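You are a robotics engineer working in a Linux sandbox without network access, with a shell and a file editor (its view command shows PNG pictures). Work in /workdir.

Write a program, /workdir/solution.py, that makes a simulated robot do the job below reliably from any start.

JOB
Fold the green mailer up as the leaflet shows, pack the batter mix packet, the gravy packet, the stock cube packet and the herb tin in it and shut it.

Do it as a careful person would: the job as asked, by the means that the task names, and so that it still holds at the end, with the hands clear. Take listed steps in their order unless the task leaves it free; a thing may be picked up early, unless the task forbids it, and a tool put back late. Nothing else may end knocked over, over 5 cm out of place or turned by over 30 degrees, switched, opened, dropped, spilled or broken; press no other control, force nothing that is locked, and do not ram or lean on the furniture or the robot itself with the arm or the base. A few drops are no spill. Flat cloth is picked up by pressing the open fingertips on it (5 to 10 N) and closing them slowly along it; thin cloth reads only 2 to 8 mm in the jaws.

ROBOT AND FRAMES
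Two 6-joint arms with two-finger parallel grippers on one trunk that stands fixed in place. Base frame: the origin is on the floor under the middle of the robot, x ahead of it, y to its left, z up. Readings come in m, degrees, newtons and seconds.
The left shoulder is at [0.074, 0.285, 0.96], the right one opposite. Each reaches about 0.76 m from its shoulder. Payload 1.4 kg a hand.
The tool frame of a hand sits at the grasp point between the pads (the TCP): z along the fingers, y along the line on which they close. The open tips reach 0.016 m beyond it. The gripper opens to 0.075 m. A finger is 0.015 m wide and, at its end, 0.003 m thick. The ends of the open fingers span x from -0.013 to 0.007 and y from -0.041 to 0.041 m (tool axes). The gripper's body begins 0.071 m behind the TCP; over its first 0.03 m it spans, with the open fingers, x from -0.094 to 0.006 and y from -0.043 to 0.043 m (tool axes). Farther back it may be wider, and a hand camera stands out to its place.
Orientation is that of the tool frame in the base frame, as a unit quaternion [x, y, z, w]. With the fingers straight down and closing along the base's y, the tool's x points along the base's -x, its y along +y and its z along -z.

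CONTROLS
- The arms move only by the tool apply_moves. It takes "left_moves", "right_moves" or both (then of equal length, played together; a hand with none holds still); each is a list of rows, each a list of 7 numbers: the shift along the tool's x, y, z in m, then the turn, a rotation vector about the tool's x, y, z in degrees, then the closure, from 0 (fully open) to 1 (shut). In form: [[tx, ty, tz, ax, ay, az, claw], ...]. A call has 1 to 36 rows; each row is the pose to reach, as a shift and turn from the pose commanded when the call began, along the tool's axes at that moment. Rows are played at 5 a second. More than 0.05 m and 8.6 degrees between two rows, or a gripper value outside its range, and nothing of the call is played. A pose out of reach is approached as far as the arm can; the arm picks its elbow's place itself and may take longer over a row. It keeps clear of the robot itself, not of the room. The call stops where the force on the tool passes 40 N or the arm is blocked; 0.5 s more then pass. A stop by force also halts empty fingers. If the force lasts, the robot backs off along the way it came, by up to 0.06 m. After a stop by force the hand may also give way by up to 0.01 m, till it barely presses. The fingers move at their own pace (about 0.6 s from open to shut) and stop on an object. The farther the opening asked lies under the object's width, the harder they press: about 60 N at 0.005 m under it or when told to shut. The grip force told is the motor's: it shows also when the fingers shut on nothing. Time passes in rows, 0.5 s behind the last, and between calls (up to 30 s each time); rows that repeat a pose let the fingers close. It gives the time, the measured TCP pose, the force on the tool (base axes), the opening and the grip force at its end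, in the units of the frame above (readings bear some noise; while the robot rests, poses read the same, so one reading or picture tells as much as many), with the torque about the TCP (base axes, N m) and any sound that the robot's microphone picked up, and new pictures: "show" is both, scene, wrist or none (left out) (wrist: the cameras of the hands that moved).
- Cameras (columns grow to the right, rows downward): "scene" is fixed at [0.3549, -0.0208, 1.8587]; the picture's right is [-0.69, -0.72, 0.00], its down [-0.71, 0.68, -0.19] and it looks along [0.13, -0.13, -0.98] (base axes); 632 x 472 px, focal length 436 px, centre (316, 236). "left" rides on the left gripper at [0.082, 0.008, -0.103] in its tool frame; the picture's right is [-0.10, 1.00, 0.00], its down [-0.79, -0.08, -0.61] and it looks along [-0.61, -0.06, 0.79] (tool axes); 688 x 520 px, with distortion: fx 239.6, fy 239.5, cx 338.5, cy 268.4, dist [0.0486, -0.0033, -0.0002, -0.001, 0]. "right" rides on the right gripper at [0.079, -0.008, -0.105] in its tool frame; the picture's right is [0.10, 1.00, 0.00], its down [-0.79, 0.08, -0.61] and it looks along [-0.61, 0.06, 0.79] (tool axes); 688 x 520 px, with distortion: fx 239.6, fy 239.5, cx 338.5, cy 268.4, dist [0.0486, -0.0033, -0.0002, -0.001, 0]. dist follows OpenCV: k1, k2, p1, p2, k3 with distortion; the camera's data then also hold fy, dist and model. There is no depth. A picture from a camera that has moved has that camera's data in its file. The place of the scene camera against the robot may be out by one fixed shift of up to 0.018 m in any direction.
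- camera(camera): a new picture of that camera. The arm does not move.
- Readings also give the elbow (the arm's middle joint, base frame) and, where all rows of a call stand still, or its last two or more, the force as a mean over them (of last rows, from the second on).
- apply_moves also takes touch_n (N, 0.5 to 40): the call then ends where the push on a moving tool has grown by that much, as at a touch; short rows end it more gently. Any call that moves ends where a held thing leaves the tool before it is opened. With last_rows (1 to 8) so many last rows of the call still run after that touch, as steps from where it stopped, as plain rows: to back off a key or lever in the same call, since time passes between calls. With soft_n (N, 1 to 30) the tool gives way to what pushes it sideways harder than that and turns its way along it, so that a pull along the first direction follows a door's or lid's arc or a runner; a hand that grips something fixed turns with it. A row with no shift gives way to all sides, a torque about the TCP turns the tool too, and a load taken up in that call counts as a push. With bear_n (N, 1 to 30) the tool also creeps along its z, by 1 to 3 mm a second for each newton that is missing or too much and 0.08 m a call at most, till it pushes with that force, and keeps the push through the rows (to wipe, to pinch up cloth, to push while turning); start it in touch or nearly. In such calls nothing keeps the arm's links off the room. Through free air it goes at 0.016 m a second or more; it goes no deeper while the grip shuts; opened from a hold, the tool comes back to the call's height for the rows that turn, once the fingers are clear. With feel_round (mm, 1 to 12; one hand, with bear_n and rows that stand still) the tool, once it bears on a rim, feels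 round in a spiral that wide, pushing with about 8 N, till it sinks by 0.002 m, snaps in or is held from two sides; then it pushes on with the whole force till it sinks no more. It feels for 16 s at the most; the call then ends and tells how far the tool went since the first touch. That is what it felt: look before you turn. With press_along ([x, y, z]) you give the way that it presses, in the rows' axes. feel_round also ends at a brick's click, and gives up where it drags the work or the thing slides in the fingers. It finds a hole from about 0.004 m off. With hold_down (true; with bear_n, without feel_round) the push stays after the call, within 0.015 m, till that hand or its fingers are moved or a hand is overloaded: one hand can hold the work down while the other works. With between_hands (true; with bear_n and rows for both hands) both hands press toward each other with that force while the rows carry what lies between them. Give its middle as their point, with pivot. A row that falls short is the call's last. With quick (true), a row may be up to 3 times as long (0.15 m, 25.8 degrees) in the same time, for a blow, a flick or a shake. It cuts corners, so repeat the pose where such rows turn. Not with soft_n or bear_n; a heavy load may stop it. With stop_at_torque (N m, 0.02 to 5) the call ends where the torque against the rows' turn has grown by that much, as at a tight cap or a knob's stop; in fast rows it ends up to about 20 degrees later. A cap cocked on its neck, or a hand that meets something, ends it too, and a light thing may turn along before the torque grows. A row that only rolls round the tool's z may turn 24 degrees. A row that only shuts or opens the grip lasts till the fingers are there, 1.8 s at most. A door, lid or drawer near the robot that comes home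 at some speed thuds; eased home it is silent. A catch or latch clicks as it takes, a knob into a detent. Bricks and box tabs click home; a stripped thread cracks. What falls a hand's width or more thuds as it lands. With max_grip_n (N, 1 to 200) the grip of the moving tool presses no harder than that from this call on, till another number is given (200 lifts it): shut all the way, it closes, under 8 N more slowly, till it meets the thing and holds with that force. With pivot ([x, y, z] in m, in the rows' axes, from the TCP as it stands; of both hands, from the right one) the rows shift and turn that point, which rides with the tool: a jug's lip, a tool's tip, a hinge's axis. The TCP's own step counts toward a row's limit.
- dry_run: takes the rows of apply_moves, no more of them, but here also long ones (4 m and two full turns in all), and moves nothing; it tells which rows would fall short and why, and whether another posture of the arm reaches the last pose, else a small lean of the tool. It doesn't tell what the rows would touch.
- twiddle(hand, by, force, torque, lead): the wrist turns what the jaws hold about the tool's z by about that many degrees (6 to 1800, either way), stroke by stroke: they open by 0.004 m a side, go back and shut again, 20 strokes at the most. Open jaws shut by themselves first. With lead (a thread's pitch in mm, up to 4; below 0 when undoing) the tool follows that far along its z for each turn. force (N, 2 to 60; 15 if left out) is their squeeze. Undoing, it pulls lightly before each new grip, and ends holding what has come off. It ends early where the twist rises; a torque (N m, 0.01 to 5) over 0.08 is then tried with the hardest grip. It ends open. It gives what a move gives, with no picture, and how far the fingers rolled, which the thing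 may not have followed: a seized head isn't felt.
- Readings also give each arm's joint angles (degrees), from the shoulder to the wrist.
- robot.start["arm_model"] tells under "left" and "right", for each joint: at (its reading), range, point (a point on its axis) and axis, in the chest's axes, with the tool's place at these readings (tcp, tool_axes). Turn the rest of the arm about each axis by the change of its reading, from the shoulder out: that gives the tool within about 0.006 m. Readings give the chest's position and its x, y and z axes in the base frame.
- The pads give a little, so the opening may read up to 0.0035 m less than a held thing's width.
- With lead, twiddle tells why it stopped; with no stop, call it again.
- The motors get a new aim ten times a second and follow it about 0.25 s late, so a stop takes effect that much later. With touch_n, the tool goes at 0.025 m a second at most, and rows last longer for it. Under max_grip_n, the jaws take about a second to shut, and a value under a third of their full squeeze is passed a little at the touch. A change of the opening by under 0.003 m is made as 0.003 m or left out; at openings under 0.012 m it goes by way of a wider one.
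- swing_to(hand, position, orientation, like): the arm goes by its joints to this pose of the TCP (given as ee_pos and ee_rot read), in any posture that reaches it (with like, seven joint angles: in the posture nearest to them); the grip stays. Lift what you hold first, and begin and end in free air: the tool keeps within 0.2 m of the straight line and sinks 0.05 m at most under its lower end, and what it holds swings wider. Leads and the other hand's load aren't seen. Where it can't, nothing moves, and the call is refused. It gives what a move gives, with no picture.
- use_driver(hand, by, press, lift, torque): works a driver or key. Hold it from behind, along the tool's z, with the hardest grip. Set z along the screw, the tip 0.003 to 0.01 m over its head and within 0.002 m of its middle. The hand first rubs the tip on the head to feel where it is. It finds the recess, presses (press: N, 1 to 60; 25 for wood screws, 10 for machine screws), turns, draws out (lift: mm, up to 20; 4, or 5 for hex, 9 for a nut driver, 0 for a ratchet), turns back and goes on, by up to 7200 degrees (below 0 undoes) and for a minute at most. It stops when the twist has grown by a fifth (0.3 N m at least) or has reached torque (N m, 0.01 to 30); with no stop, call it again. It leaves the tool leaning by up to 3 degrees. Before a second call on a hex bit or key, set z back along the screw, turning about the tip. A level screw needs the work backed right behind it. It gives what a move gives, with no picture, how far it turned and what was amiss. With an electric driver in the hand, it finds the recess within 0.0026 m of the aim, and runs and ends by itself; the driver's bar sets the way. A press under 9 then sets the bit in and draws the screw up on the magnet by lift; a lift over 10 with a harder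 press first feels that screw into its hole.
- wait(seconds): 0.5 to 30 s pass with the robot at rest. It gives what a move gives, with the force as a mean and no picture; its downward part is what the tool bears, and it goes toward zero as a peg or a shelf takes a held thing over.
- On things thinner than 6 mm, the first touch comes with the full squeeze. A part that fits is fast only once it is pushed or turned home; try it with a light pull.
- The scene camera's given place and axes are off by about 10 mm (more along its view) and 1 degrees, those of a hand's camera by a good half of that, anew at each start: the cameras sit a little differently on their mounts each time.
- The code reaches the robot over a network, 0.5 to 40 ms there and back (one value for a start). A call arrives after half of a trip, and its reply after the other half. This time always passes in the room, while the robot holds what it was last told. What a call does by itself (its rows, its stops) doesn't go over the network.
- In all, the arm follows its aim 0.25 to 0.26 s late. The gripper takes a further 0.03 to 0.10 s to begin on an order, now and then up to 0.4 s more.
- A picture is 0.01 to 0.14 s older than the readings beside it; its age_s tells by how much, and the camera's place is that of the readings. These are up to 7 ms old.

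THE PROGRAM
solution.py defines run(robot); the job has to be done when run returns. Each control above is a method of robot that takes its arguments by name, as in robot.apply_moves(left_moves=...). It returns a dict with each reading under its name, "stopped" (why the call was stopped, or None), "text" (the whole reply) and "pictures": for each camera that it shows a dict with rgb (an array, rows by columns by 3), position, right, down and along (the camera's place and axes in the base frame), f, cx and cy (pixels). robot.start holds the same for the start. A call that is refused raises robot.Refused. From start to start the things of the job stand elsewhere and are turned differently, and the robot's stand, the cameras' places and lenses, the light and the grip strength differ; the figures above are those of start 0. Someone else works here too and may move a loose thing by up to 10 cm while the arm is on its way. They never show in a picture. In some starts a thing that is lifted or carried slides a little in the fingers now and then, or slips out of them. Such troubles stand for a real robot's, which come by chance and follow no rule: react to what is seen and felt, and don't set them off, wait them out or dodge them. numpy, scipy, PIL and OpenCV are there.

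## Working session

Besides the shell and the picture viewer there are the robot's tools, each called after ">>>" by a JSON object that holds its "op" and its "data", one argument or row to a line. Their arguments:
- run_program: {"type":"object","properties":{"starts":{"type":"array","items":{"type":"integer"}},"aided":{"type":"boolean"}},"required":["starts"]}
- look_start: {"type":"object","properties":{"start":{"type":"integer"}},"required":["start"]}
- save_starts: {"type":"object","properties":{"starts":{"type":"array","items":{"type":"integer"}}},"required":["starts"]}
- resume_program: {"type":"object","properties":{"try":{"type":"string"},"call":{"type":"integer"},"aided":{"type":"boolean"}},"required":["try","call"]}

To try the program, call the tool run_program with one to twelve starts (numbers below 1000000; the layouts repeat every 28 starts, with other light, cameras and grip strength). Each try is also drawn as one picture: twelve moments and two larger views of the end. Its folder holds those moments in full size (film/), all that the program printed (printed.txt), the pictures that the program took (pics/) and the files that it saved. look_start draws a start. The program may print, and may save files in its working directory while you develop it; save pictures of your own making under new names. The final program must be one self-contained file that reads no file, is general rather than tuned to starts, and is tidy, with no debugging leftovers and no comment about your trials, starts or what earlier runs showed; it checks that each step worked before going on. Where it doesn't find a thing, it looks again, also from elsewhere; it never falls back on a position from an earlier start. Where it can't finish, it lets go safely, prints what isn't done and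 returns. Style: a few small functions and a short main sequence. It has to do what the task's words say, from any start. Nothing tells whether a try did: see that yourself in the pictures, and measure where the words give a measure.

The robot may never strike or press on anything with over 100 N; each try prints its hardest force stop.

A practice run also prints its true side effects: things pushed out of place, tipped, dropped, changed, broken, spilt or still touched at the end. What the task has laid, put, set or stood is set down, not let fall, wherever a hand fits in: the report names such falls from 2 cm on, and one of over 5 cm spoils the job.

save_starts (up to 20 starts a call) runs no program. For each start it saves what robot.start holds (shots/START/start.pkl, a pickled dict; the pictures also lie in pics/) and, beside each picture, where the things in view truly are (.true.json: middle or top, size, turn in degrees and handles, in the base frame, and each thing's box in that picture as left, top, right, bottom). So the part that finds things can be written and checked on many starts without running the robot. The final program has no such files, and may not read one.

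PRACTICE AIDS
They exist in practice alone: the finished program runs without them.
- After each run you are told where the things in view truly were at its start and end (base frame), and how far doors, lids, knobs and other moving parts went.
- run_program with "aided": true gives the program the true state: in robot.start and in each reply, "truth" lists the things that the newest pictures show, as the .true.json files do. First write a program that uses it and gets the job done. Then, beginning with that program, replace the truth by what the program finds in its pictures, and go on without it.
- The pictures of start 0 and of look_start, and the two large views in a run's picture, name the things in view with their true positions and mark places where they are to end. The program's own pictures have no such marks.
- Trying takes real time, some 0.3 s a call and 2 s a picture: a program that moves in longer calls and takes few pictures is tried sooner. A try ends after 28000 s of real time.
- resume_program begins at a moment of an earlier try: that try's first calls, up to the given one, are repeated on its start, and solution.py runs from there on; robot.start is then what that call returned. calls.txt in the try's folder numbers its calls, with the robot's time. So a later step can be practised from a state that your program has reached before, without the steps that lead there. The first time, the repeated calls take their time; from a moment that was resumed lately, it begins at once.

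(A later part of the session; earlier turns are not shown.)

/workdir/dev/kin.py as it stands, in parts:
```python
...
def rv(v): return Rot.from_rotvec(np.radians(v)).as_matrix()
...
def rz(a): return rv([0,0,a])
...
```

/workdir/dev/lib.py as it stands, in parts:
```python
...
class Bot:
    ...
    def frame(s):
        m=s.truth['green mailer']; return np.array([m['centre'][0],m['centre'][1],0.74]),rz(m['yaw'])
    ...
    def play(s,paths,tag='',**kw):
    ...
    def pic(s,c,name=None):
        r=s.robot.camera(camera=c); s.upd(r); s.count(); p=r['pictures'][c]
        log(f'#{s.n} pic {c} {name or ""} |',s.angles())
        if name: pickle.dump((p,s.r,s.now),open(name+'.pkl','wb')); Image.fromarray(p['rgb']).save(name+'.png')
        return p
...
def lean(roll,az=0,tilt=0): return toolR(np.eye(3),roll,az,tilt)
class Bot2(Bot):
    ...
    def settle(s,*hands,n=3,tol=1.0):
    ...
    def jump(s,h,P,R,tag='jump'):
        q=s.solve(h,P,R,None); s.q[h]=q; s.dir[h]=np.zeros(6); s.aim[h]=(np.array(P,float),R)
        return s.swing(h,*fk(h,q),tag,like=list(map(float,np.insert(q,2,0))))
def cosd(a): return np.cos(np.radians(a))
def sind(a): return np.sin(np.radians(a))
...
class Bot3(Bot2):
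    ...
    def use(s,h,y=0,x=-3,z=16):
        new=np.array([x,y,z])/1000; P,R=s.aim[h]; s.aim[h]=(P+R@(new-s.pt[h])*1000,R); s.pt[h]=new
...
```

View /workdir/start0/pics/000_scene.png

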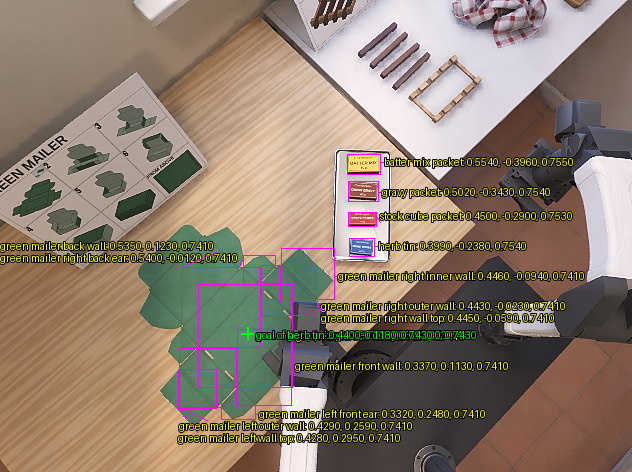

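View /workdir/view/leaf.png

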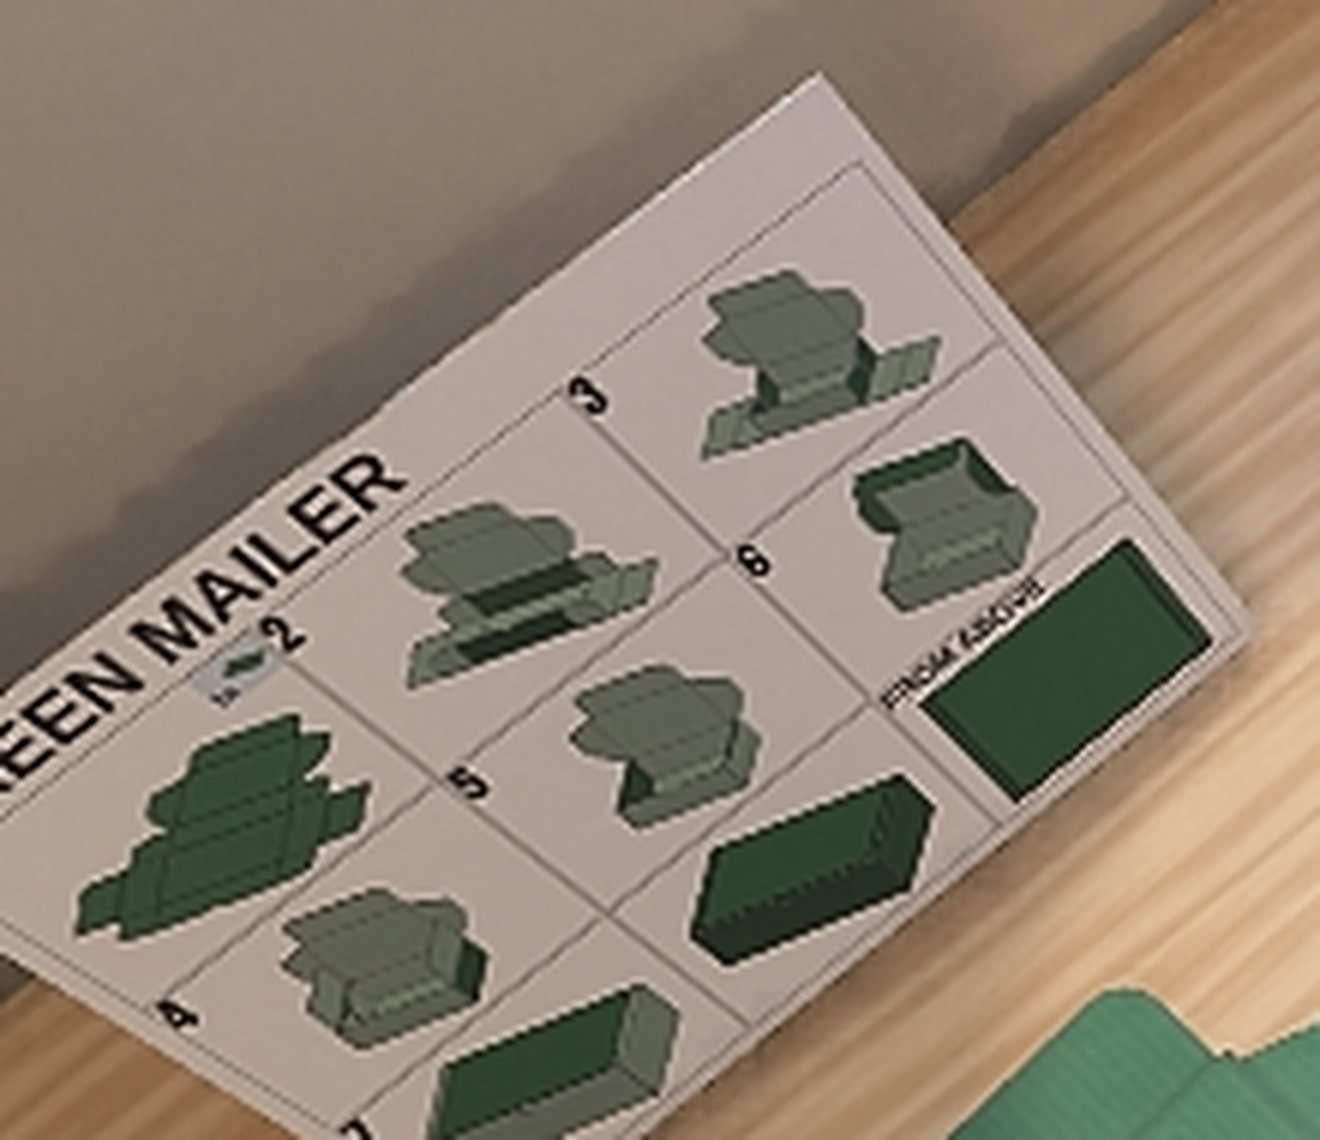

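```bash
cd /workdir/dev; cat kin.py cam.py fit0.py col.py plan.py mock.py show.sh mont.py; echo ------; cat errfit.py
```

```text
import numpy as np
from scipy.spatial.transform import Rotation as Rot
np.set_printoptions(precision=4,suppress=True,linewidth=200)
def rv(v): return Rot.from_rotvec(np.radians(v)).as_matrix()
def rx(a): return rv([a,0,0])
def ry(a): return rv([0,a,0])
def rz(a): return rv([0,0,a])
DOWN=np.diag([-1.,1,-1])
LO=np.array([-148,-88,2,-88,2,-118.]); HI=np.array([173,118,175,88,178,118.])
Q0=np.array([0,0,90,90,90,0.])
def chain(hand):
    s=1 if hand=='left' else -1
    P=np.array([[.06,.3*s,-.0409],[.08,.3*s,0],[.08,.3*s,.264],[.325,.3*s,.324],[.3645,.3*s,.25],[.325,.3*s,.2147]])+[0,0,.96]
    A=np.array([[0,0,-s],[0,1,0],[0,1,0],[0,1,0],[s,0,0],[0,0,s]],float)
    return P,A,np.array([.281,.3*s,.0837+.96])
def rod(a,t):
    K=np.array([[0,-a[2],a[1]],[a[2],0,-a[0]],[-a[1],a[0],0]]); return np.eye(3)+np.sin(t)*K+(1-np.cos(t))*K@K
def fk(hand,q,full=False):
    P,A,tcp=chain(hand); R=np.eye(3); t=np.zeros(3); ps=[];ax=[]
    for i in range(6):
        ps.append(R@P[i]+t); ax.append(R@A[i])
        Ri=rod(A[i],np.radians(q[i]-Q0[i])); t=t+R@(P[i]-Ri@P[i]); R=R@Ri
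    p=R@tcp+t
    if full: return p,R@DOWN,np.array(ps),np.array(ax)
    return p,R@DOWN
def jac(hand,q):
    p,R,ps,ax=fk(hand,q,True)
    return np.r_[np.cross(ax,p-ps).T,ax.T]
def ik(hand,p,R,q=None):
    s=1 if hand=='left' else -1
    if q is None:
        az=np.degrees(np.arctan2(p[1]-.3*s,p[0]-.06)); q=np.array([-s*az,40,90,40,90,0.])
    q=np.array(q,float)
    for it in range(60):
        pp,RR,ps,ax=fk(hand,q,True)
        e=np.r_[p-pp,0.2*Rot.from_matrix(R@RR.T).as_rotvec()]
        if np.linalg.norm(e)<1e-5: break
        J=np.r_[np.cross(ax,pp-ps).T,0.2*ax.T]
        d=np.degrees(J.T@np.linalg.solve(J@J.T+1e-4*np.eye(6),e)); d*=min(1,20/np.abs(d).max())
        q=np.clip(q+d,LO,HI)
    return q,np.linalg.norm(e)
def q6(r,h): return np.delete(np.array(r[h+'_joint angles']),2)
def grav(h,q):
    p,R,ps,ax=fk(h,q,True)
    ms=[(1.2,(ps[1]+ps[2])/2,2),(1.0,(ps[2]+ps[3])/2,3),(0.45,ps[4],4),(0.4,ps[5],5),(0.6,p+R@[-0.04,0,-0.11],6)]
    return np.array([sum(m*9.81*np.cross(c-ps[i],[0,0,-1])@ax[i] for m,c,l in ms if l>i) for i in range(6)])
import numpy as np, cv2
def cam_pose(p): return np.array(p['position'],float),np.array([p['right'],p['down'],p['along']],float).T
def intr(p):
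    return np.array([[p['f'],0,p['cx']],[0,p.get('fy',p['f']),p['cy']],[0,0,1.]]),np.array(p.get('dist',np.zeros(5)),float)
def proj(p,X,pose=None):
    c,R=pose or cam_pose(p); Y=(np.asarray(X,float)-c)@R; z=np.maximum(Y[...,2],1e-3); x,y=Y[...,0]/z,Y[...,1]/z
    K,d=intr(p); r2=np.minimum(x*x+y*y,6); k=1+d[0]*r2+d[1]*r2**2
    xd=x*k+2*d[2]*x*y+d[3]*(r2+2*x*x); yd=y*k+d[2]*(r2+2*y*y)+2*d[3]*x*y
    return np.stack([K[0,0]*xd+K[0,2],K[1,1]*yd+K[1,2]],-1)
def rectify(p,o,M,pose=None,x=(-.27,.27),y=(-.16,.35),res=0.0005,z=0.003):
    X,Y=np.meshgrid(np.arange(x[0],x[1],res),np.arange(y[1],y[0],-res))
    uv=proj(p,o+np.stack([X,Y,np.full_like(X,z)],-1)@M.T,pose).astype(np.float32)
    return cv2.remap(p['rgb'],uv[...,0],uv[...,1],cv2.INTER_CUBIC)
def ray(p,uv,pose=None):
    c,R=pose or cam_pose(p); K,d=intr(p)
    n=cv2.undistortPoints(np.array(uv,float).reshape(-1,1,2),K,d).reshape(-1,2); v=np.c_[n,np.ones(len(n))]@R.T
    return c,v/np.linalg.norm(v,axis=1,keepdims=True)
def onplane(p,uv,z,pose=None):
    c,v=ray(p,uv,pose); return c+v*((z-c[2])/v[:,2:])
import numpy as np, cv2, pickle
from scipy.optimize import least_squares
from scipy.ndimage import map_coordinates
from cam import *; from kin import *
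HALF=[(0,-120.5),(5,-122),(9,-125.5),(10.5,-131),(105,-131),(105,-128.5),(141,-126),(166,-112),(166,-72),(105,-69),(105,-66.5),(176,-66.5),(176,-63),(243,-60),(243,60),(176,63),(176,66.5),(105,66.5),(105,69),(166,72),(166,112),(141,126),(105,128.5),(105,131),(96.5,131),(96.5,133),(112,139),(125,149),(140,167),(153,188),(153,232),(96.5,254),(96.5,261),(92,261),(92,299),(89,309),(82,316),(72,319),(0,319)]
def samples(half=None,step=5):
    H=np.array(half or HALF,float); P=np.r_[H,H[::-1]*[-1,1]]; pts=[];nrm=[]
    for a,b in zip(P[:-1],P[1:]):
        L=np.linalg.norm(b-a)
        if L<8: continue
        n=int(L//step); t=(b-a)/L
        for k in range(n):
            m=a+(b-a)*(k+.5)/n
            if 63.5<abs(m[1])<73 and 100<abs(m[0])<166 and abs(t[0])>.9: continue
            if abs(m[0])>240 and 22<abs(m[1])<50: continue
            pts.append(m); nrm.append([t[1],-t[0]])
    return np.c_[np.array(pts)/1000,np.full(len(pts),0.003)],np.c_[np.array(nrm),np.zeros(len(pts))]
def greenness(rgb):
    f=cv2.GaussianBlur(rgb.astype(np.float32),(0,0),0.7); return (f[...,1]-f[...,0])/(f[...,1]+f[...,0]+20)
def match(p,g,pose,X,N,rad):
    u=proj(p,X,pose); T=np.cross([0,0,1],N); t=proj(p,X+T*0.001,pose)-u; sc=np.linalg.norm(t,axis=1); t/=sc[:,None]+1e-9
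    n=np.c_[t[:,1],-t[:,0]]; n*=np.sign(np.sum(n*(proj(p,X+N*0.001,pose)-u),1))[:,None]
    H,W=g.shape; ok=((X-pose[0])@pose[1][:,2]>0.03)&(u[:,0]>4)&(u[:,0]<W-5)&(u[:,1]>4)&(u[:,1]<H-5)
    s=np.arange(-rad-8,rad+8.01,0.5); S=u[:,None]+s[None,:,None]*n[:,None]
    v=map_coordinates(g,[S[...,1],S[...,0]],order=1,mode='nearest')
    k=16; i=np.arange(k,len(s)-k)
    d=v[:,i-2]-v[:,i+2]
    good=(v[:,i-5]>0.08)&(np.minimum(v[:,i+8],v[:,i+15])<-0.03)
    d=np.where(good,d,0)*(1-0.3*np.abs(s[i])/rad); j=d.argmax(1); r=np.arange(len(j)); ok&=d[r,j]>0.04
    jj=j+k; w=np.stack([np.maximum(v[r,jj+m-1]-v[r,jj+m+1],0) for m in range(-3,4)],1)**2; off=s[jj]+0.5*(w@np.arange(-3,4))/(w.sum(1)+1e-9)
    return ok,u+off[:,None]*n,n
def fitpose(p,pose,X,N,rads=(30,20,12,6,4,3)):
    g=greenness(p['rgb']); c,R=pose
    for rad in rads:
        ok,m,n=match(p,g,(c,R),X,N,rad)
        if ok.sum()<15: return None,0,0
        f=lambda x:np.r_[np.sum((proj(p,X[ok],(c+x[:3],rv(x[3:])@R))-m[ok])*n[ok],1),x[:3]/0.02,x[3:]/4]
        s=least_squares(f,np.zeros(6),loss='soft_l1' if rad>10 else 'cauchy',f_scale=max(0.5,rad/6),x_scale=[.001]*3+[.3]*3); c,R=c+s.x[:3],rv(s.x[3:])@R
    e=s.fun[:-6]; return (c,R),int((abs(e)<1.5).sum()),np.median(abs(e))
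if __name__=='__main__':
    from PIL import Image
    o=np.array([0.4135,0.092,0.74]); M=rz(-101.5); X,N=samples(); out={}; acc=[];ws=[]
    for h in('left','right'):
        for k in range(22):
            p,r,t=pickle.load(open(f'/workdir/runs/008_start21/c_{h}_{k}.pkl','rb'))
            c,R=cam_pose(p); p0=(M.T@(c-o),M.T@R); pose,n,e=fitpose(p,p0,X,N)
            if pose is None: print(h,k,'fail'); continue
            print(h,k,n,round(e,2),((pose[0]-p0[0])*1000).round(1),Rot.from_matrix(pose[1]@p0[1].T).as_rotvec(degrees=True).round(1))
            out[h,k]=(pose,n,e)
    pickle.dump(out,open('/workdir/dev/poses.pkl','wb'))
import pickle
from kin import *
CAP,XC=pickle.load(open('/workdir/dev/caps.pkl','rb'))
def frames(h,q):
    P,A,tcp=chain(h); R=np.eye(3); t=np.zeros(3); out=[]
    for i in range(6):
        Ri=rod(A[i],np.radians(q[i]-Q0[i])); t=t+R@(P[i]-Ri@P[i]); R=R@Ri; out.append((R,R@P[i]+t))
    out[5]=(R@DOWN,R@tcp+t); return out
def segs(h,q,c):
    Fr=frames(h,q); A=[];B=[];r=[]
    for k,(l,_,_,_,f) in enumerate(CAP):
        a,b,rr=XC[7*k:7*k+3],XC[7*k+3:7*k+6],XC[7*k+6]; R,t=Fr[l]
        for s in ((1,-1) if f else (1 if h=='left' else -1,)):
            m=np.array([1,s,1]); o=np.array([0,f*s*0.0375*(1-c),0]); A.append(t+R@(a*m+o)); B.append(t+R@(b*m+o)); r.append(rr)
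    return np.array(A),np.array(B),np.array(r)
def segdist(a,b,c,d):
    u=(b-a)[:,None]; v=(d-c)[None]; w=a[:,None]-c[None]
    A=(u*u).sum(-1)+1e-12;Bq=(u*v).sum(-1);C=(v*v).sum(-1)+1e-12;Dq=(u*w).sum(-1);E=(v*w).sum(-1)
    s=np.clip((Bq*E-C*Dq)/(A*C-Bq*Bq+1e-14),0,1); t=np.clip((Bq*s+E)/C,0,1); s=np.clip((Bq*t-Dq)/A,0,1)
    return np.linalg.norm(w+s[...,None]*u-t[...,None]*v,axis=-1)
def gap(ql,qr,cl=1,cr=1):
    a,b,r=segs('left',ql,cl); c,d,r2=segs('right',qr,cr); return (segdist(a,b,c,d)-r[:,None]-r2).min()
import os,sys; os.makedirs('/tmp/mock',exist_ok=True); os.chdir('/tmp/mock'); sys.path.insert(0,'/workdir/dev')
from lib import *
def Q(h,P,R,o=(0.414,0.092),yaw=-101.3,y=0):
    M=rz(yaw); R=M@R; q,e=ik(h,np.array([*o,.74])+M@np.array(P)/1000-R@(TIP+[0,y/1000,0]),R)
    return q if e<1e-3 and np.all(q>LO+5) and np.all(q<HI-5) and clear(h,q)>0.005 else None
"""offline kinematic check of solution.py: python3 dev/mock.py START"""
import sys,os,pickle,json,runpy,numpy as np
sys.path.insert(0,'/workdir/dev')
from kin import *
class Mock:
    class Refused(Exception): pass
    def __init__(s,st):
        s.start=pickle.load(open(f'/workdir/shots/{st}/start.pkl','rb'))
        s.truth=json.load(open(f'/workdir/shots/{st}/pics/000_scene.true.json'))['things']; s.start['truth']=s.truth
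        s.q={h:q6(s.start,h) for h in('left','right')}; s.P={h:fk(h,s.q[h]) for h in s.q}; s.c={h:0 for h in s.q}; s.t=0; s.n=0
    def reply(s):
        r=dict(s.start); r['clock']=s.t
        for h in s.q:
            p,R=fk(h,s.q[h]); r[h+'_ee_pos']=list(p); r[h+'_ee_rot']=list(Rot.from_matrix(R).as_quat()); r[h+'_joint angles']=list(np.insert(s.q[h],2,0)); r[h+'_finger_gap']=0.075*(1-s.c[h])
        return r
    def apply_moves(s,**kw):
        s.n+=1
        for h in s.q:
            rows=kw.get(h+'_moves')
            if rows is None: continue
            assert 1<=len(rows)<=36
            p0,R0=s.P[h]; worst=0
            for row in rows:
                p,R=p0+R0@np.array(row[:3]),R0@rv(row[3:6])
                if np.linalg.norm(p-s.P[h][0])>0.05*(3 if kw.get('quick') else 1) or Rot.from_matrix(R.T@s.P[h][1]).magnitude()>np.radians(8.6*(3 if kw.get('quick') else 1)): print('ROW TOO LONG',s.n,h)
                assert 0<=row[6]<=1
                s.q[h],e=ik(h,p,R,s.q[h]); s.P[h]=(p,R); s.c[h]=row[6]
                if e>worst: worst=e; wq=s.q[h]
            if worst>0.001: print('short',s.n,h,round(worst,4),wq.round())
        s.t+=0.5+0.2*len(rows or kw.get('left_moves')); return s.reply()
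    def swing_to(s,hand,position,orientation,like=None):
        s.n+=1; s.P[hand]=(np.array(position),Rot.from_quat(orientation).as_matrix()); s.q[hand],e=ik(hand,*s.P[hand],None if like is None else np.delete(like,2))
        if e>0.001: print('swing short',s.n,hand,round(e,4),s.q[hand].round())
        return s.reply()
    def wait(s,seconds): s.n+=1; return s.reply()
    def camera(s,camera): s.n+=1; return {'pictures':{camera:s.start['pictures'][camera]},'truth':s.truth}
os.makedirs('/tmp/mock',exist_ok=True); os.chdir('/tmp/mock')
if os.path.exists('log.txt'): os.remove('log.txt')
m=Mock(int(sys.argv[1])); runpy.run_path('/workdir/solution.py')['run'](m); print('mock done',m.n,'calls',round(m.t),'s')
R=$(ls -d /workdir/runs/* | tail -1); echo $R; cat $R/log.txt | cut -c1-230 | tail -n ${1:-200}
import sys
from PIL import Image
out,cols,sc=sys.argv[1],int(sys.argv[2]),float(sys.argv[3]); ims=[]
for f in sys.argv[4:]:
    crop=None; rot=False
    if f.endswith('^'): rot=True; f=f[:-1]
    if '@' in f: f,c=f.split('@'); crop=tuple(map(int,c.split(',')))
    im=Image.open(f).convert('RGB')
    if crop: im=im.crop(crop)
    if rot: im=im.rotate(180)
    ims.append(im.resize((int(im.width*sc),int(im.height*sc)),Image.LANCZOS))
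w,h=max(i.width for i in ims),max(i.height for i in ims)
W=Image.new('RGB',(w*cols,h*((len(ims)+cols-1)//cols)))
for k,i in enumerate(ims): W.paste(i,(w*(k%cols),h*(k//cols)))
W.save('/workdir/view/'+out+'.png')
------
from fit0 import *
poses=pickle.load(open('poses.pkl','rb'))
o=np.array([0.4135,0.092,0.74]); M=rz(-101.5)
def grav(h,q):
    p,R,ps,ax=fk(h,q,True)
    ms=[(1.2,(ps[1]+ps[2])/2,2),(1.0,(ps[2]+ps[3])/2,3),(0.45,ps[4],4),(0.4,ps[5],5),(0.6,p+R@[-0.04,0,-0.11],6)]
    return np.array([sum(m*9.81*np.cross(c-ps[i],[0,0,-1])@ax[i] for m,c,l in ms if l>i) for i in range(6)])
for h in('left','right'):
    D=[];prev=None
    for k in range(22):
        p,r,t=pickle.load(open(f'/workdir/runs/008_start21/c_{h}_{k}.pkl','rb'))
        q=q6(r,h); P=np.array(r[h+'_ee_pos']); R=Rot.from_quat(r[h+'_ee_rot']).as_matrix(); q,_=ik(h,P,R,q); c,Rc=cam_pose(p)
        pose=poses[h,k][0]
        D.append((q,R.T@(c-P),R.T@Rc,o+M@pose[0],M@pose[1],np.sign(q-prev) if prev is not None else np.zeros(6),grav(h,q))); prev=q
    print('mount',np.mean([d[1] for d in D],0),np.std([d[1] for d in D],0))
    for use in ([],['g'],['d'],['s'],['g','s'],['g','d','s']):
        def f(x,pr=True):
            E=[]
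            for q,cm,Rm,c,Rc,dr,g in D:
                dq=x[:6]+('g' in use)*x[12:18]*g+('d' in use)*x[18:24]*dr+('s' in use)*x[24:30]*np.tanh(g/0.05)
                P,R=fk(h,q+dq); cc=P+R@(cm+x[6:9]/1000); RR=R@rv(x[9:12])@Rm
                tipv=Rm.T@(np.array([0,0,.016])-cm)
                E.append(np.r_[((cc+RR@tipv)-(c+Rc@tipv))*1000,Rot.from_matrix(RR@Rc.T).as_rotvec(degrees=True)*3])
            E=np.array(E)
            return np.r_[E.ravel(),x[:6]/3,x[6:9]/4,x[9:12]/1,x[12:]/1] if pr else E
        s=least_squares(f,np.zeros(30)); E=f(s.x,False)
        print(h,use,'rms',np.sqrt((E**2).mean(0)).round(2),'\n   off',s.x[:6].round(2),'cam',s.x[6:12].round(1),'g',s.x[12:18].round(2),'d',s.x[18:24].round(2),'s',s.x[24:].round(2))
    print(np.array([d[6] for d in D]).round(1)[:6])
```

```bash
cd /workdir; for r in 028 029 030 031; do echo == $r; ls runs/${r}_start21; cat runs/${r}_start21/log.txt | cut -c1-220 | head -50; done
```

```text
== 028
a.pkl
a.png
b.pkl
b.png
c.pkl
c.png
calls.txt
film
film.png
log.txt
pics
printed.txt
solution.py
st
#1 jump | l(-177 -6.5 102.0) e(-6 -7 2) r(-1 1 4) F(0 -3 1) g75 | M(0 0 1 y0 t0)   
#2  | l(-174 -2.4 17.4) e(-3 -2 -3) r(-1 0 1) F(1 0 0) g75 | M(0 0 1 y0 t0)   
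#3  | l(-175 -0.3 9.1) e(-4 0 0) r(0 1 1) F(0 0 0) g75 | M(0 0 1 y0 t0)   
#4 settle | l(-172 -0.7 8.2) e(-1 -1 -1) r(0 0 0) F(0 -1 1) g75 | M(0 0 1 y0 t0)   
#5 settle | l(-171 -1.1 6.3) e(0 -1 -3) r(0 0 0) F(-1 1 0) g75 | M(0 0 1 y0 t0)   
#6  | l(-171 -0.3 5.7) e(0 0 4) r(0 0 0) F(0 -1 4) g75 | M(0 0 1 y0 t0)   
#7 press | l(-190 -0.9 3.0) e(-1 -1 2) r(0 1 0) F(1 -3 18) g75 | M(0 0 2 y0 t0)   
#8 pic left a | 
#9 close | l(-189 -0.8 3.2) e(-1 -1 2) r(0 1 -1) F(-1 -2 19) g67 | M(-3 -1 2 y-1 t0)   
grip 6.2 0.0666
#10 pic left b | 
#11 rot6 | l(-172 -0.7 3.8) e(-1 -1 2) r(0 0 -1) F(0 1 14) g66 | M(-3 -1 2 y-1 t0) LT=0.9 LI=4.3  
grip 6.4 0.0662
#12 rot12 | l(-172 -0.8 3.5) e(-1 -1 2) r(0 0 -1) F(0 1 14) g66 | M(-3 -1 2 y-1 t0) LT=4 LI=7.7  
grip 5.6 0.0662
#13 rot18 | l(-172 -0.4 3.6) e(-1 0 2) r(0 0 -1) F(0 -1 13) g66 | M(-3 -1 2 y-1 t0) LT=6.2 LI=11.8  
grip 10.0 0.0659
#14 rot24 | l(-171 -0.8 3.3) e(0 -1 1) r(0 0 -1) F(0 0 14) g66 | M(-3 -1 2 y-1 t0) LT=9.5 LI=14.6  
grip 10.2 0.0659
#15 rot30 | l(-172 -0.8 2.8) e(-1 -1 1) r(0 0 -1) F(0 -1 17) g65 | M(-3 -1 2 y-1 t0) LT=9.6 LI=21  
grip 5.5 0.0648
#16 rot36 | l(-172 -0.5 2.2) e(-1 0 0) r(0 0 -1) F(0 -1 16) g64 | M(-3 -1 2 y-1 t0) LT=9.3 LI=28.2  
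grip 9.6 0.0644
#17 rot42 | l(-172 -0.3 1.6) e(-1 0 0) r(0 0 -1) F(-1 -1 16) g64 | M(-3 -1 2 y-1 t0) LT=9 LI=35  
grip 6.9 0.064
#18 rot48 | l(-172 0.2 1.4) e(-1 0 -1) r(0 0 -1) F(0 -1 16) g64 | M(-3 -1 2 y-1 t0) LT=8.9 LI=41.5  
grip 5.2 0.0636
#19 pic left c | LT=8.9 LI=41.5
== 029
c.pkl
c.png
calls.txt
film
film.png
log.txt
pics
printed.txt
solution.py
st
#20 open | l(-177 0.1 6.6) e(-6 0 5) r(-1 2 -1) F(-2 -2 6) g75 | M(-3 -1 2 y-1 t0) LI=17  
#21 wait | l(-177 0.1 6.6) e(-6 0 5) r(-1 2 -1) F(-1 -2 5) g75 | r(375 -44.0 247.4) e(0 2 0) r(0 0 0) F(1 0 0) g75 | M(-3 -1 2 y-1 t0) LI=17  
#22 wait | l(-177 0.2 6.6) e(-6 0 5) r(-1 2 -1) F(-1 -2 5) g75 | r(375 -44.0 247.4) e(0 2 0) r(0 0 0) F(0 0 -1) g75 | M(-3 -1 2 y-1 t0) LI=17  
#23 up | l(-167 -1.1 101.2) e(-2 -1 1) r(0 1 0) F(0 0 -1) g75 | M(-2 -1 2 y-1 t0) LI=17  
#24 wait | l(-167 -1.5 101.5) e(-2 -1 1) r(0 1 0) F(0 0 -1) g75 | r(375 -44.0 247.4) e(0 2 0) r(0 0 0) F(0 0 0) g75 | M(-2 -1 2 y-1 t0) LI=17  
#25 wait | l(-167 -1.5 101.5) e(-2 -1 1) r(0 1 0) F(0 1 0) g75 | r(375 -44.0 247.4) e(0 2 0) r(0 0 0) F(0 0 0) g75 | M(-2 -1 2 y-1 t0) LI=17  
#26 pic left c | LI=17
== 030
c35.pkl
c35.png
c47.pkl
c47.png
c77.pkl
c77.png
calls.txt
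film
film.png
log.txt
pics
printed.txt
solution.py
st
#27  | l(-174 -4.0 87.6) e(0 -4 -2) r(-1 0 0) F(0 -3 0) g75 | M(-2 -1 2 y-1 t0) LI=17  
#28  | l(-174 -2.3 4.4) e(0 -2 2) r(0 0 0) F(0 0 4) g75 | M(-2 -1 2 y-1 t0) LI=17  
#29 press | l(-175 -2.9 3.5) e(-1 -3 2) r(0 0 0) F(-1 1 20) g75 | M(-2 -1 2 y-1 t0) LT=0.3 LI=17  
#30 close | l(-174 -2.6 3.6) e(0 -3 2) r(0 0 0) F(0 0 19) g72 | M(-2 -1 2 y-1 t0) LT=0.3 LI=17  
#31 close | l(-173 -2.3 3.6) e(1 -2 2) r(0 -1 0) F(-1 -1 18) g69 | M(-2 -1 2 y-1 t0) LT=0.3 LI=17  
#32 close | l(-173 -2.3 3.6) e(1 -2 2) r(0 -1 0) F(-1 -1 19) g66 | M(-2 -0 2 y-1 t0) LT=0.4 LI=17  
#33 close | l(-175 -2.1 3.6) e(-1 -2 2) r(0 -1 0) F(-2 0 16) g64 | M(-2 -0 2 y-1 t0) LT=0.2 LI=17.7  
#34 close | l(-177 -2.0 3.6) e(-3 -2 2) r(0 -1 0) F(-2 0 17) g64 | M(-2 -0 2 y-1 t0) LT=0.2 LI=17.8  
grip 8.3 0.0636
#35 rot25 | l(-177 -2.0 4.7) e(-3 -2 3) r(0 1 0) F(0 -1 18) g60 | M(-1 -0 2 y-1 t0) LT=3.2 LI=43.1  
#36 pic left c35 | LT=3.2 LI=43.1
#37 open | l(-184 -1.3 8.8) e(-10 -1 7) r(-1 3 0) F(-1 0 9) g74 | M(-1 -0 2 y-1 t0) LI=19.2  
#38 up | l(-165 1.0 31.5) e(-1 1 -1) r(0 1 0) F(1 1 -1) g75 | M(0 -1 2 y0 t0) LI=19.2  
#39  | l(-174 -3.5 85.7) e(0 -4 -4) r(-1 0 0) F(0 0 0) g75 | M(0 -1 2 y0 t0) LI=19.2  
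#40  | l(-174 -2.5 4.3) e(0 -3 2) r(0 0 0) F(0 0 3) g75 | M(0 -1 2 y0 t0) LI=19.2  
#41 press | l(-174 -3.0 3.6) e(0 -3 2) r(0 0 0) F(-1 -1 19) g75 | M(0 -1 2 y0 t0) LT=0.3 LI=19.2  
#42 close | l(-173 -2.6 3.6) e(1 -3 2) r(0 0 0) F(0 -1 18) g72 | M(0 -1 2 y0 t0) LT=0.3 LI=19.2  
#43 close | l(-173 -2.5 3.5) e(1 -3 2) r(0 -1 0) F(-1 -1 18) g69 | M(-1 -1 2 y0 t0) LT=0.3 LI=19.2  
#44 close | l(-173 -2.7 3.6) e(1 -3 2) r(0 -1 0) F(-1 -1 17) g66 | M(-1 -1 2 y0 t0) LT=0.2 LI=19.2  
#45 close | l(-173 -2.8 3.6) e(1 -3 2) r(0 -1 0) F(-2 0 18) g64 | M(-1 -1 2 y0 t0) LT=0.2 LI=19.2  
#46 close | l(-175 -2.8 3.7) e(-1 -3 2) r(0 -1 0) F(-2 0 19) g64 | M(-1 -1 2 y0 t0) LT=0.3 LI=19.2  
grip 4.5 0.064
#47 rot45 | l(-174 -0.8 5.0) e(0 -1 3) r(-1 1 0) F(0 -2 18) g59 | M(0 0 2 y0 t0) LT=7.8 LI=60.4  
#48 pic left c47 | LT=7.8 LI=60.4
#49 open | l(-180 0.3 12.0) e(-6 0 10) r(-1 3 -1) F(1 1 8) g74 | M(0 0 2 y0 t0) LI=28.7  
#50 up | l(-164 -1.3 30.7) e(0 -1 -1) r(0 1 0) F(1 0 0) g75 | M(2 -1 2 y0 t0) LI=28.7  
#51  | l(-173 -2.9 87.9) e(1 -3 -2) r(-1 0 0) F(1 -2 0) g75 | M(2 -1 2 y0 t0) LI=28.7  
#52  | l(-173 -1.6 4.4) e(1 -2 2) r(0 0 0) F(0 0 4) g75 | M(2 -1 2 y0 t0) LI=28.7  
#53 press | l(-174 -2.2 3.5) e(0 -2 2) r(0 0 0) F(0 -1 18) g75 | M(2 -1 2 y0 t0) LI=28.7  
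#54 close | l(-173 -1.9 3.8) e(1 -2 2) r(0 0 0) F(0 -1 19) g72 | M(2 -1 2 y0 t0) LI=28.7  
#55 close | l(-172 -1.8 3.7) e(2 -2 2) r(0 -1 0) F(-1 1 18) g69 | M(2 -1 2 y0 t0) LI=28.7  
#56 close | l(-172 -1.9 3.7) e(2 -2 2) r(0 -1 0) F(-1 -1 18) g65 | M(2 -1 2 y0 t0) LI=28.7  
#57 close | l(-173 -1.8 3.7) e(1 -2 2) r(0 -1 0) F(-1 -1 18) g65 | M(2 -1 2 y0 t0) LI=28.7  
#58 close | l(-173 -1.5 3.9) e(1 -2 2) r(0 -1 0) F(-1 1 18) g61 | M(2 -1 2 y0 t0) LI=28.7  
#59 close | l(-173 -1.5 3.6) e(1 -1 2) r(0 -2 0) F(-1 0 18) g57 | M(2 -1 2 y0 t0) LT=0.2 LI=32.8  
#60 close | l(-172 -1.8 3.7) e(2 -2 2) r(0 -1 1) F(-1 1 18) g52 | M(1 -1 2 y0 t0) LT=0.3 LI=38  
#61 close | l(-174 -1.7 3.6) e(0 -2 2) r(0 -1 1) F(-2 0 18) g52 | M(1 -1 2 y0 t0) LT=0.4 LI=38.4  
#62 close | l(-173 -1.7 4.0) e(1 -2 2) r(0 -1 1) F(-2 0 16) g49 | M(1 -1 2 y0 t0) LT=0.9 LI=42.4  
#63 close | l(-173 -1.8 4.1) e(1 -2 2) r(0 -1 1) F(-2 0 15) g45 | M(1 -1 2 y0 t0) LT=1.2 LI=46.2  
#64 close | l(-172 -1.6 3.9) e(2 -2 2) r(0 -1 1) F(-2 0 15) g41 | M(1 -1 2 y0 t0) LT=1.9 LI=49.4  
#65 close | l(-172 -1.5 4.0) e(2 -2 2) r(0 -1 1) F(-2 -1 16) g37 | M(1 -1 2 y0 t0) LT=2.6 LI=52.1  
#66 close | l(-174 -1.7 4.0) e(0 -2 2) r(0 -1 1) F(-2 0 15) g37 | M(1 -1 2 y0 t0) LT=2.9 LI=52.1  
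#67 close | l(-173 -1.6 4.4) e(1 -2 2) r(0 -1 1) F(-2 -1 15) g34 | M(1 -1 2 y0 t0) LT=3.7 LI=54.8  
#68 close | l(-174 -1.4 4.1) e(0 -1 2) r(0 -1 1) F(-1 -1 16) g30 | M(1 -1 2 y0 t0) LT=3.9 LI=57.8  
#69 close | l(-175 -1.2 4.2) e(-1 -1 2) r(0 -1 1) F(-1 -1 15) g27 | M(1 -1 2 y-1 t0) LT=3 LI=61.4  
#70 close | l(-175 -1.3 4.4) e(-1 -1 2) r(0 -1 1) F(-1 2 15) g23 | M(1 -3 2 y-1 t0) LT=3.1 LI=65  
#71 close | l(-175 -1.1 4.3) e(-1 -1 2) r(0 0 1) F(-2 1 14) g20 | M(1 -3 2 y-1 t0) LT=3.3 LI=67.5  
#72 close | l(-175 -1.2 4.3) e(-1 -1 2) r(0 -1 1) F(-2 0 15) g17 | M(1 -3 2 y-1 t0) LT=3.4 LI=70  
#73 close | l(-175 -1.2 4.5) e(-1 -1 2) r(0 -1 1) F(-2 0 15) g14 | M(1 -3 2 y-1 t0) LT=3.5 LI=72.5  
#74 close | l(-174 -1.2 4.3) e(0 -1 2) r(0 0 0) F(-1 1 15) g11 | M(1 -3 2 y-1 t0) LT=3.6 LI=76.1  
== 031
c102.pkl
c102.png
c86.pkl
c86.png
c90.pkl
c90.png
c93.pkl
c93.png
c96.pkl
c96.png
c99.pkl
c99.png
calls.txt
film
film.png
log.txt
pics
printed.txt
solution.py
st
#81  | l(-176 0.2 109.7) e(-1 0 0) r(0 0 0) F(1 0 -2) g75 | M(0 0 2 y0 t0) LT=5.9 LI=57.1  
#82 jump | r(73 -9.7 91.4) e(13 -10 -9) r(0 -3 2) F(1 -1 -1) g75 | M(0 0 2 y0 t0) LT=5.9 LI=57.1  
#83  | l(-261 -2.6 99.8) e(-1 -3 0) r(-1 0 0) F(1 -3 0) g29 | r(61 -1.3 17.1) e(1 -1 -3) r(0 -1 1) F(0 -1 1) g0 | M(0 0 2 y0 t0) LT=5.9 LI=57.1  
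#84  | l(-245 0.5 39.8) e(0 0 0) r(0 0 0) F(0 -1 1) g0 | r(60 -0.4 4.2) e(0 0 1) r(0 0 1) F(0 0 2) g0 | M(0 0 1 y0 t0) LT=5.9 LI=57.1  
#85 hold | r(61 -0.4 0.4) e(1 0 -3) r(0 0 1) F(1 0 14) g0 | M(0 0 1 y0 t0) LT=5.9 LI=57.1  
#86 fold110 | l(-169 0.1 44.0) e(-4 0 -1) r(0 0 0) F(-2 2 1) g0 | M(0 0 1 y0 t0) LO=1.4 LT=14.8 LI=89.9  
#87 pic left c86 | LO=1.4 LT=14.8 LI=89.9
#88 back | l(-207 -4.7 35.7) e(1 -5 -2) r(-1 0 0) F(1 -2 0) g0 | M(0 0 1 y0 t0) LO=0.4 LT=9.6 LI=57.3  
#89 fold110 | l(-167 -2.5 45.2) e(-2 -3 0) r(-1 0 0) F(-2 2 0) g0 | M(0 0 1 y0 t0) LO=2.9 LT=15.3 LI=90.5  
#90 wait | l(-167 -2.4 45.1) e(-2 -2 0) r(-1 0 0) F(-1 2 0) g0 | r(61 -0.4 0.4) e(1 0 -3) r(0 0 1) F(1 1 15) g0 | M(0 0 1 y0 t0) LO=2.9 LT=15.3 LI=90.5  
#91 pic left c90 | LO=2.9 LT=15.3 LI=90.5
#92 back | l(-211 -3.3 35.5) e(-2 -3 -2) r(-1 0 0) F(0 -2 0) g0 | M(0 0 1 y0 t0) LO=0.5 LT=9.6 LI=57.3  
#93 fold110 | l(-169 -1.0 44.3) e(-5 -1 -1) r(0 0 0) F(-3 3 0) g0 | M(0 0 1 y0 t0) LO=1.3 LT=14.8 LI=88.9  
#94 pic left c93 | LO=1.3 LT=14.8 LI=88.9
#95 back | l(-207 -3.6 37.6) e(2 -4 0) r(0 0 0) F(1 -1 0) g0 | M(0 0 1 y0 t0) LO=0.8 LT=9.6 LI=57.3  
#96 fold130 | l(-155 -3.0 38.1) e(-4 -3 1) r(-1 0 0) F(-2 1 1) g0 | M(0 0 1 y0 t0) LO=1.2 LT=18.5 LI=108.1  
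#97 pic left c96 | LO=1.2 LT=18.5 LI=108.1
#98 back | l(-211 -3.9 36.3) e(-2 -4 -1) r(-1 0 0) F(0 -2 0) g0 | M(0 0 1 y0 t0) LO=0.8 LT=9.6 LI=60  
#99 fold150 | l(-146 -1.9 27.1) e(-5 -2 2) r(0 1 0) F(-3 0 1) g0 | M(0 0 1 y0 t0) LT=19 LI=128.2  
#100 pic left c99 | LT=19 LI=128.2
#101 back | l(-210 -3.3 35.6) e(-1 -3 -2) r(-1 0 0) F(2 -2 0) g0 | M(0 0 1 y0 t0) LO=0.4 LT=9.6 LI=68.2  
#102 fold170 | l(-139 -1.3 13.3) e(-3 -1 3) r(0 0 0) F(-1 0 2) g0 | M(0 0 1 y0 t0) LT=17.8 LI=152.4  
#103 pic left c102 | LT=17.8 LI=152.4
#104 back | l(-207 -2.6 35.6) e(2 -3 -2) r(-1 0 0) F(2 -1 2) g0 | M(0 0 1 y0 t0) LT=9.7 LI=81.2  
#105 wait | l(-207 -2.6 35.6) e(1 -3 -2) r(-1 0 0) F(1 -3 1) g0 | r(61 -0.6 0.4) e(1 -1 -3) r(0 0 1) F(0 0 14) g0 | M(0 0 1 y0 t0) LT=9.7 LI=81.2  
```

```bash
cd /workdir/dev; python3 -c "
import pickle,numpy as np
L=pickle.load(open('layouts.pkl','rb'))
print(type(L)); 
it=L.items() if isinstance(L,dict) else enumerate(L)
for k,v in it:
    if k==0: print(v)
    break
"; python3 - <<'E'
import json
t=json.load(open('/workdir/shots/21/pics/000_scene.true.json'))
print(t.keys())
for x in t['things'][:40]:
    if 'mailer' in x['name'] and x['name'] not in('green mailer','green mailer lid','green mailer right inner wall'): continue
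    print(x)
E
```

```text
<class 'dict'>
{'m': (0.436, 0.118, -87.0), 'tray': (0.48, -0.32, 44), 'items': {'batter mix packet': (0.554, -0.396, -133.0), 'gravy packet': (0.502, -0.343, -138.0), 'stock cube packet': (0.45, -0.29, -134.0), 'herb tin': (0.399, -0.238, -139.0)}}
dict_keys(['time_s', 'things'])
{'name': 'green mailer', 'centre': [0.414, 0.092, 0.741], 'size': [0.216, 0.133, 0.003], 'yaw': -101.0, 'tilt': 0, 'foot_top_z': [0.74, 0.743], 'box': [232, 112, 292, 199]}
{'name': 'batter mix packet', 'centre': [0.533, -0.244, 0.755], 'size': [0.085, 0.048, 0.022], 'yaw': -33.0, 'tilt': 0, 'foot_top_z': [0.744, 0.766], 'box': [327, 259, 371, 292]}
{'name': 'gravy packet', 'centre': [0.489, -0.304, 0.754], 'size': [0.075, 0.042, 0.021], 'yaw': -38.0, 'tilt': 0, 'foot_top_z': [0.744, 0.765], 'box': [317, 291, 357, 323]}
{'name': 'stock cube packet', 'centre': [0.445, -0.363, 0.753], 'size': [0.07, 0.034, 0.019], 'yaw': -34.0, 'tilt': 0, 'foot_top_z': [0.744, 0.763], 'box': [306, 326, 343, 353]}
{'name': 'herb tin', 'centre': [0.401, -0.423, 0.754], 'size': [0.058, 0.04, 0.02], 'yaw': -39.0, 'tilt': 0, 'foot_top_z': [0.744, 0.764], 'box': [295, 359, 328, 388]}
{'name': 'green mailer right inner wall', 'centre': [0.371, -0.116, 0.741], 'handles': [[0.366, -0.14, 0.741]], 'moves': 'turns', 'axis': [-0.98, 0.2, 0.0], 'pivot': [0.378, -0.085, 0.741], 'now': 0.0, 'shut_open': [90.0, 0.0], 'box': [247, 226, 290, 238]}
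{'name': 'small steel tray', 'centre': [0.469, -0.331, 0.746], 'size': [0.15, 0.3, 0.012], 'yaw': -36.0, 'tilt': 0, 'foot_top_z': [0.74, 0.752], 'box': [274, 248, 385, 402]}
```

View /workdir/view/lay.png

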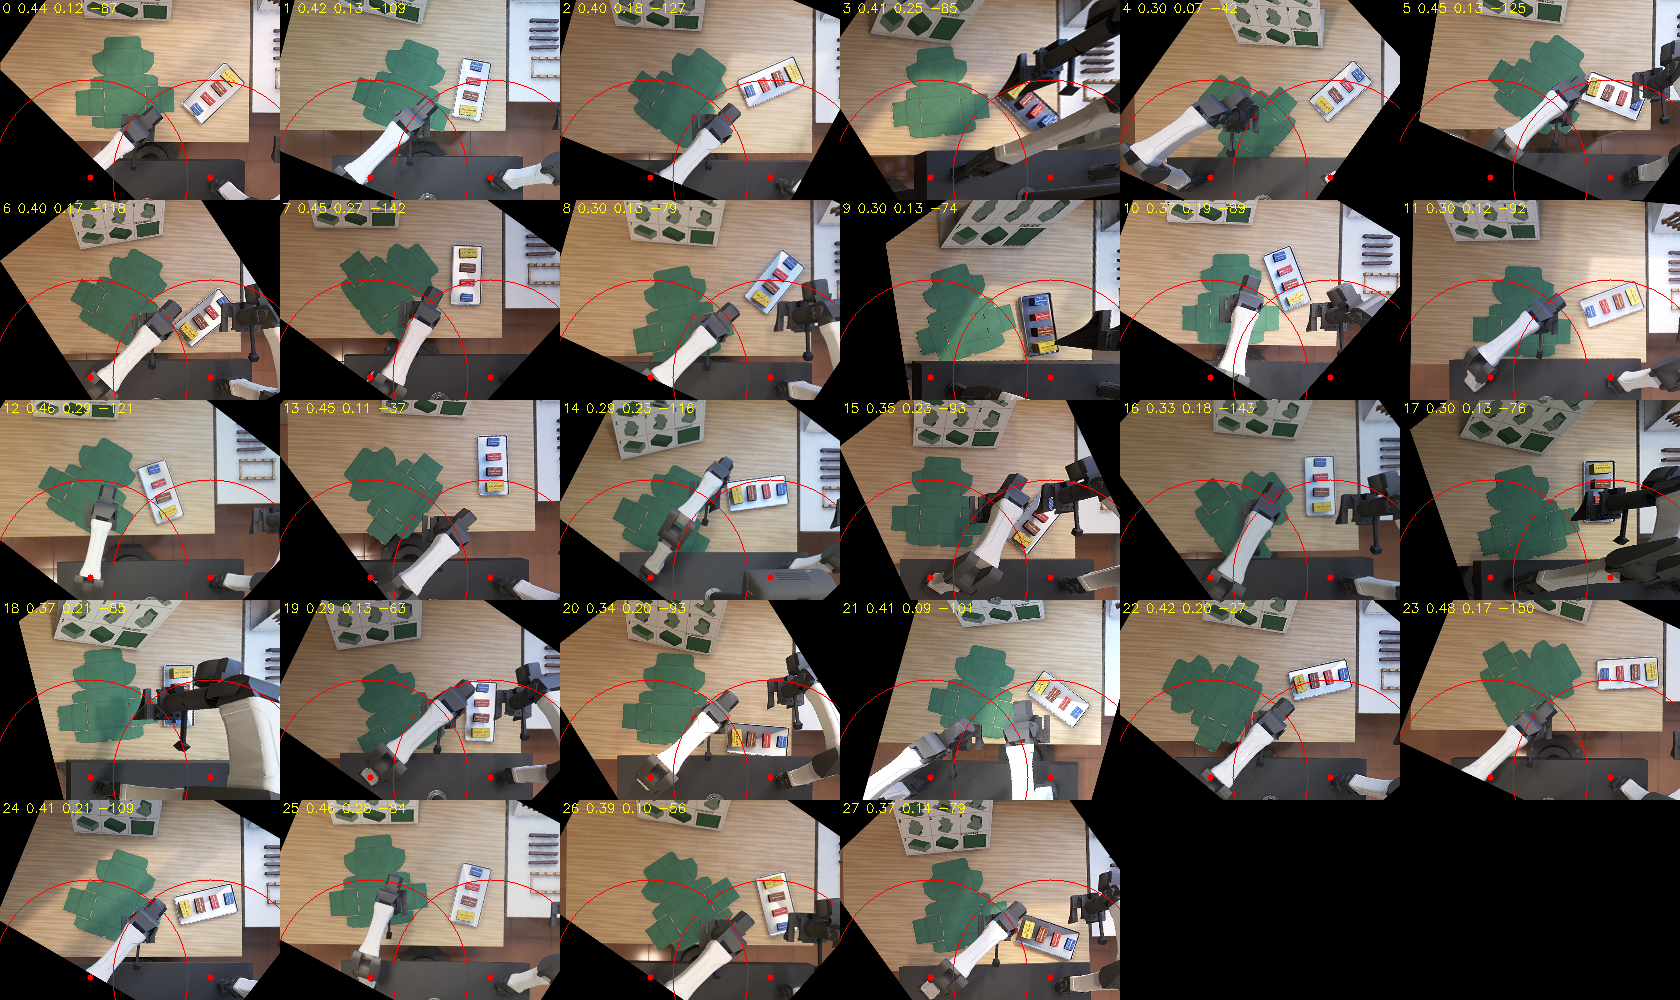

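```bash
cd /workdir; cat runs/028_start21/solution.py; cat > dev/ops.py <<'E'
from lib import *
def hd(a): return np.array([cosd(a),sind(a),0])
def pinch(b,h,A,d,roll,N=14,grip=8,rot=45,xl=0,pics=False,chunk=12):
    "A: finger behind the hinge, d: heading from A to the free edge"
    s=1 if abs((roll+90-d+180)%360-180)<1 else -1
    ax=np.cross(hd(d),[0,0,1]); R0=rv(hd(d)*xl)@lean(roll); R=lambda a:rv(ax*a)@R0
    A=np.array([*A,2.0]); b.use(h,-s*37.5)
    mv=lambda tag,*w,**k:b.mv(tag,**{h:w if len(w)>1 else w[0]},**k)
    if np.linalg.norm(b.aim[h][0][:2]-A[:2])>30 or Rot.from_matrix(b.aim[h][1].T@R0).magnitude()>0.9: b.jump(h,A+[0,0,90],R(-3))
    mv('over',A+[0,0,20],R(-3),0); mv('low',A+[0,0,7],None,None,step=6); b.settle(h,n=2)
    mv('down',A,None,None,step=3)
    b.use(h,-s*20); mv('press',None,None,None,(0,0,-N),fstep=3)
    if pics: b.pic(h,f'p{b.n}')
    b.play({h:[(*b.cmd[h],0.2)]*5},'close',max_grip_n=grip)
    g=b.r[h+'_finger_gap']*1000; b.use(h,-s*g/2); b.aim[h]=(np.r_[b.aim[h][0][:2],2.0],b.aim[h][1])
    a=-3
    while a<rot:
        a=min(rot,a+chunk); mv(f'rot{a}',None,R(a),0.25,turn=3)
    if pics: b.pic(h,f'p{b.n}')
    b.play({h:[(*b.cmd[h],0)]*3},'open')
    mv('unload',None,None,None,(0,0,0),fstep=5,hold=0)
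    mv('up',b.aim[h][0]+[0,0,30]+hd(d)*10,R(rot*.6),None,hold=0); mv('up',b.aim[h][0]+[0,0,50],R(0),None)
E
cat > solution.py <<'E'
import sys; sys.path.insert(0,'/workdir/dev')
from ops import *
def run(robot):
    b=Bot3(robot); b.M=rz(-101.3); h='left'
    b.jump('right',(330,-60,200),lean(100))
    pinch(b,h,(-117,58.5),90,0,N=22,grip=13,rot=45,pics=True)
    b.o=b.frame()[0]
    pinch(b,h,(-60,-61),-90,0,N=22,grip=13,rot=42,pics=True)
E
python3 dev/mock.py 21; grep '!' /tmp/mock/log.txt
```

```text
import sys; sys.path.insert(0,'/workdir/dev')
from lib import *
def run(robot):
    b=Bot3(robot); b.M=rz(-101.3)
    R0=lean(90,0,3); h='left'
    b.use(h,-37.5)
    b.jump(h,(-171,0,100),R0)
    b.mv(left=((-171,0,20),R0,0),hold=2)
    b.mv(step=3,left=((-171,0,9),R0,0)); b.settle(h,n=2)
    b.mv(step=2,left=((-171,0,2),R0,0))
    b.use(h,-20)
    b.mv('press',left=(None,None,None,(0,0,-12)))
    b.pic(h,'a')
    b.mv('close',left=(None,None,1),hold=8,max_grip_n=8)
    log('grip',b.r[h+'_gripper_force'],b.r[h+'_finger_gap'])
    b.pic(h,'b')
    b.use(h,-37.5)
    for a in range(1,9):
        b.mv(f'rot{a*6}',turn=2,left=(None,lean(90,0,3+(-6*a)),None,(0,0,-14)))
        log('grip',b.r[h+'_gripper_force'],b.r[h+'_finger_gap'])
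    b.pic(h,'c')
mock done 37 calls 42 s
   IK! left [-60. -68.   2.] 0.0 [ 26.  64.  67.  89.  79. -77.]
   IK! left [-60. -68.   2.] 0.0087 [ 26.  68.  62.  93.  79. -78.]
   IK! left [-60. -68.   2.] 0.0087 [ 26.  68.  62.  93.  79. -78.]
   IK! left [-60. -68.   2.] 0.0087 [ 26.  68.  62.  93.  79. -78.]
   IK! left [-60. -68.   2.] 0.0087 [ 26.  68.  62.  93.  79. -78.]
   IK! left [-60. -68.   2.] 0.0087 [ 26.  68.  62.  93.  79. -78.]
   IK! left [-60. -68.   2.] 0.0087 [ 26.  68.  62.  93.  79. -78.]
   IK! left [-60. -68.   2.] 0.0087 [ 26.  68.  62.  93.  79. -78.]
   IK! left [-60. -71.  10.] 0.0 [ 27.  62.  70.  88.  79. -77.]
```

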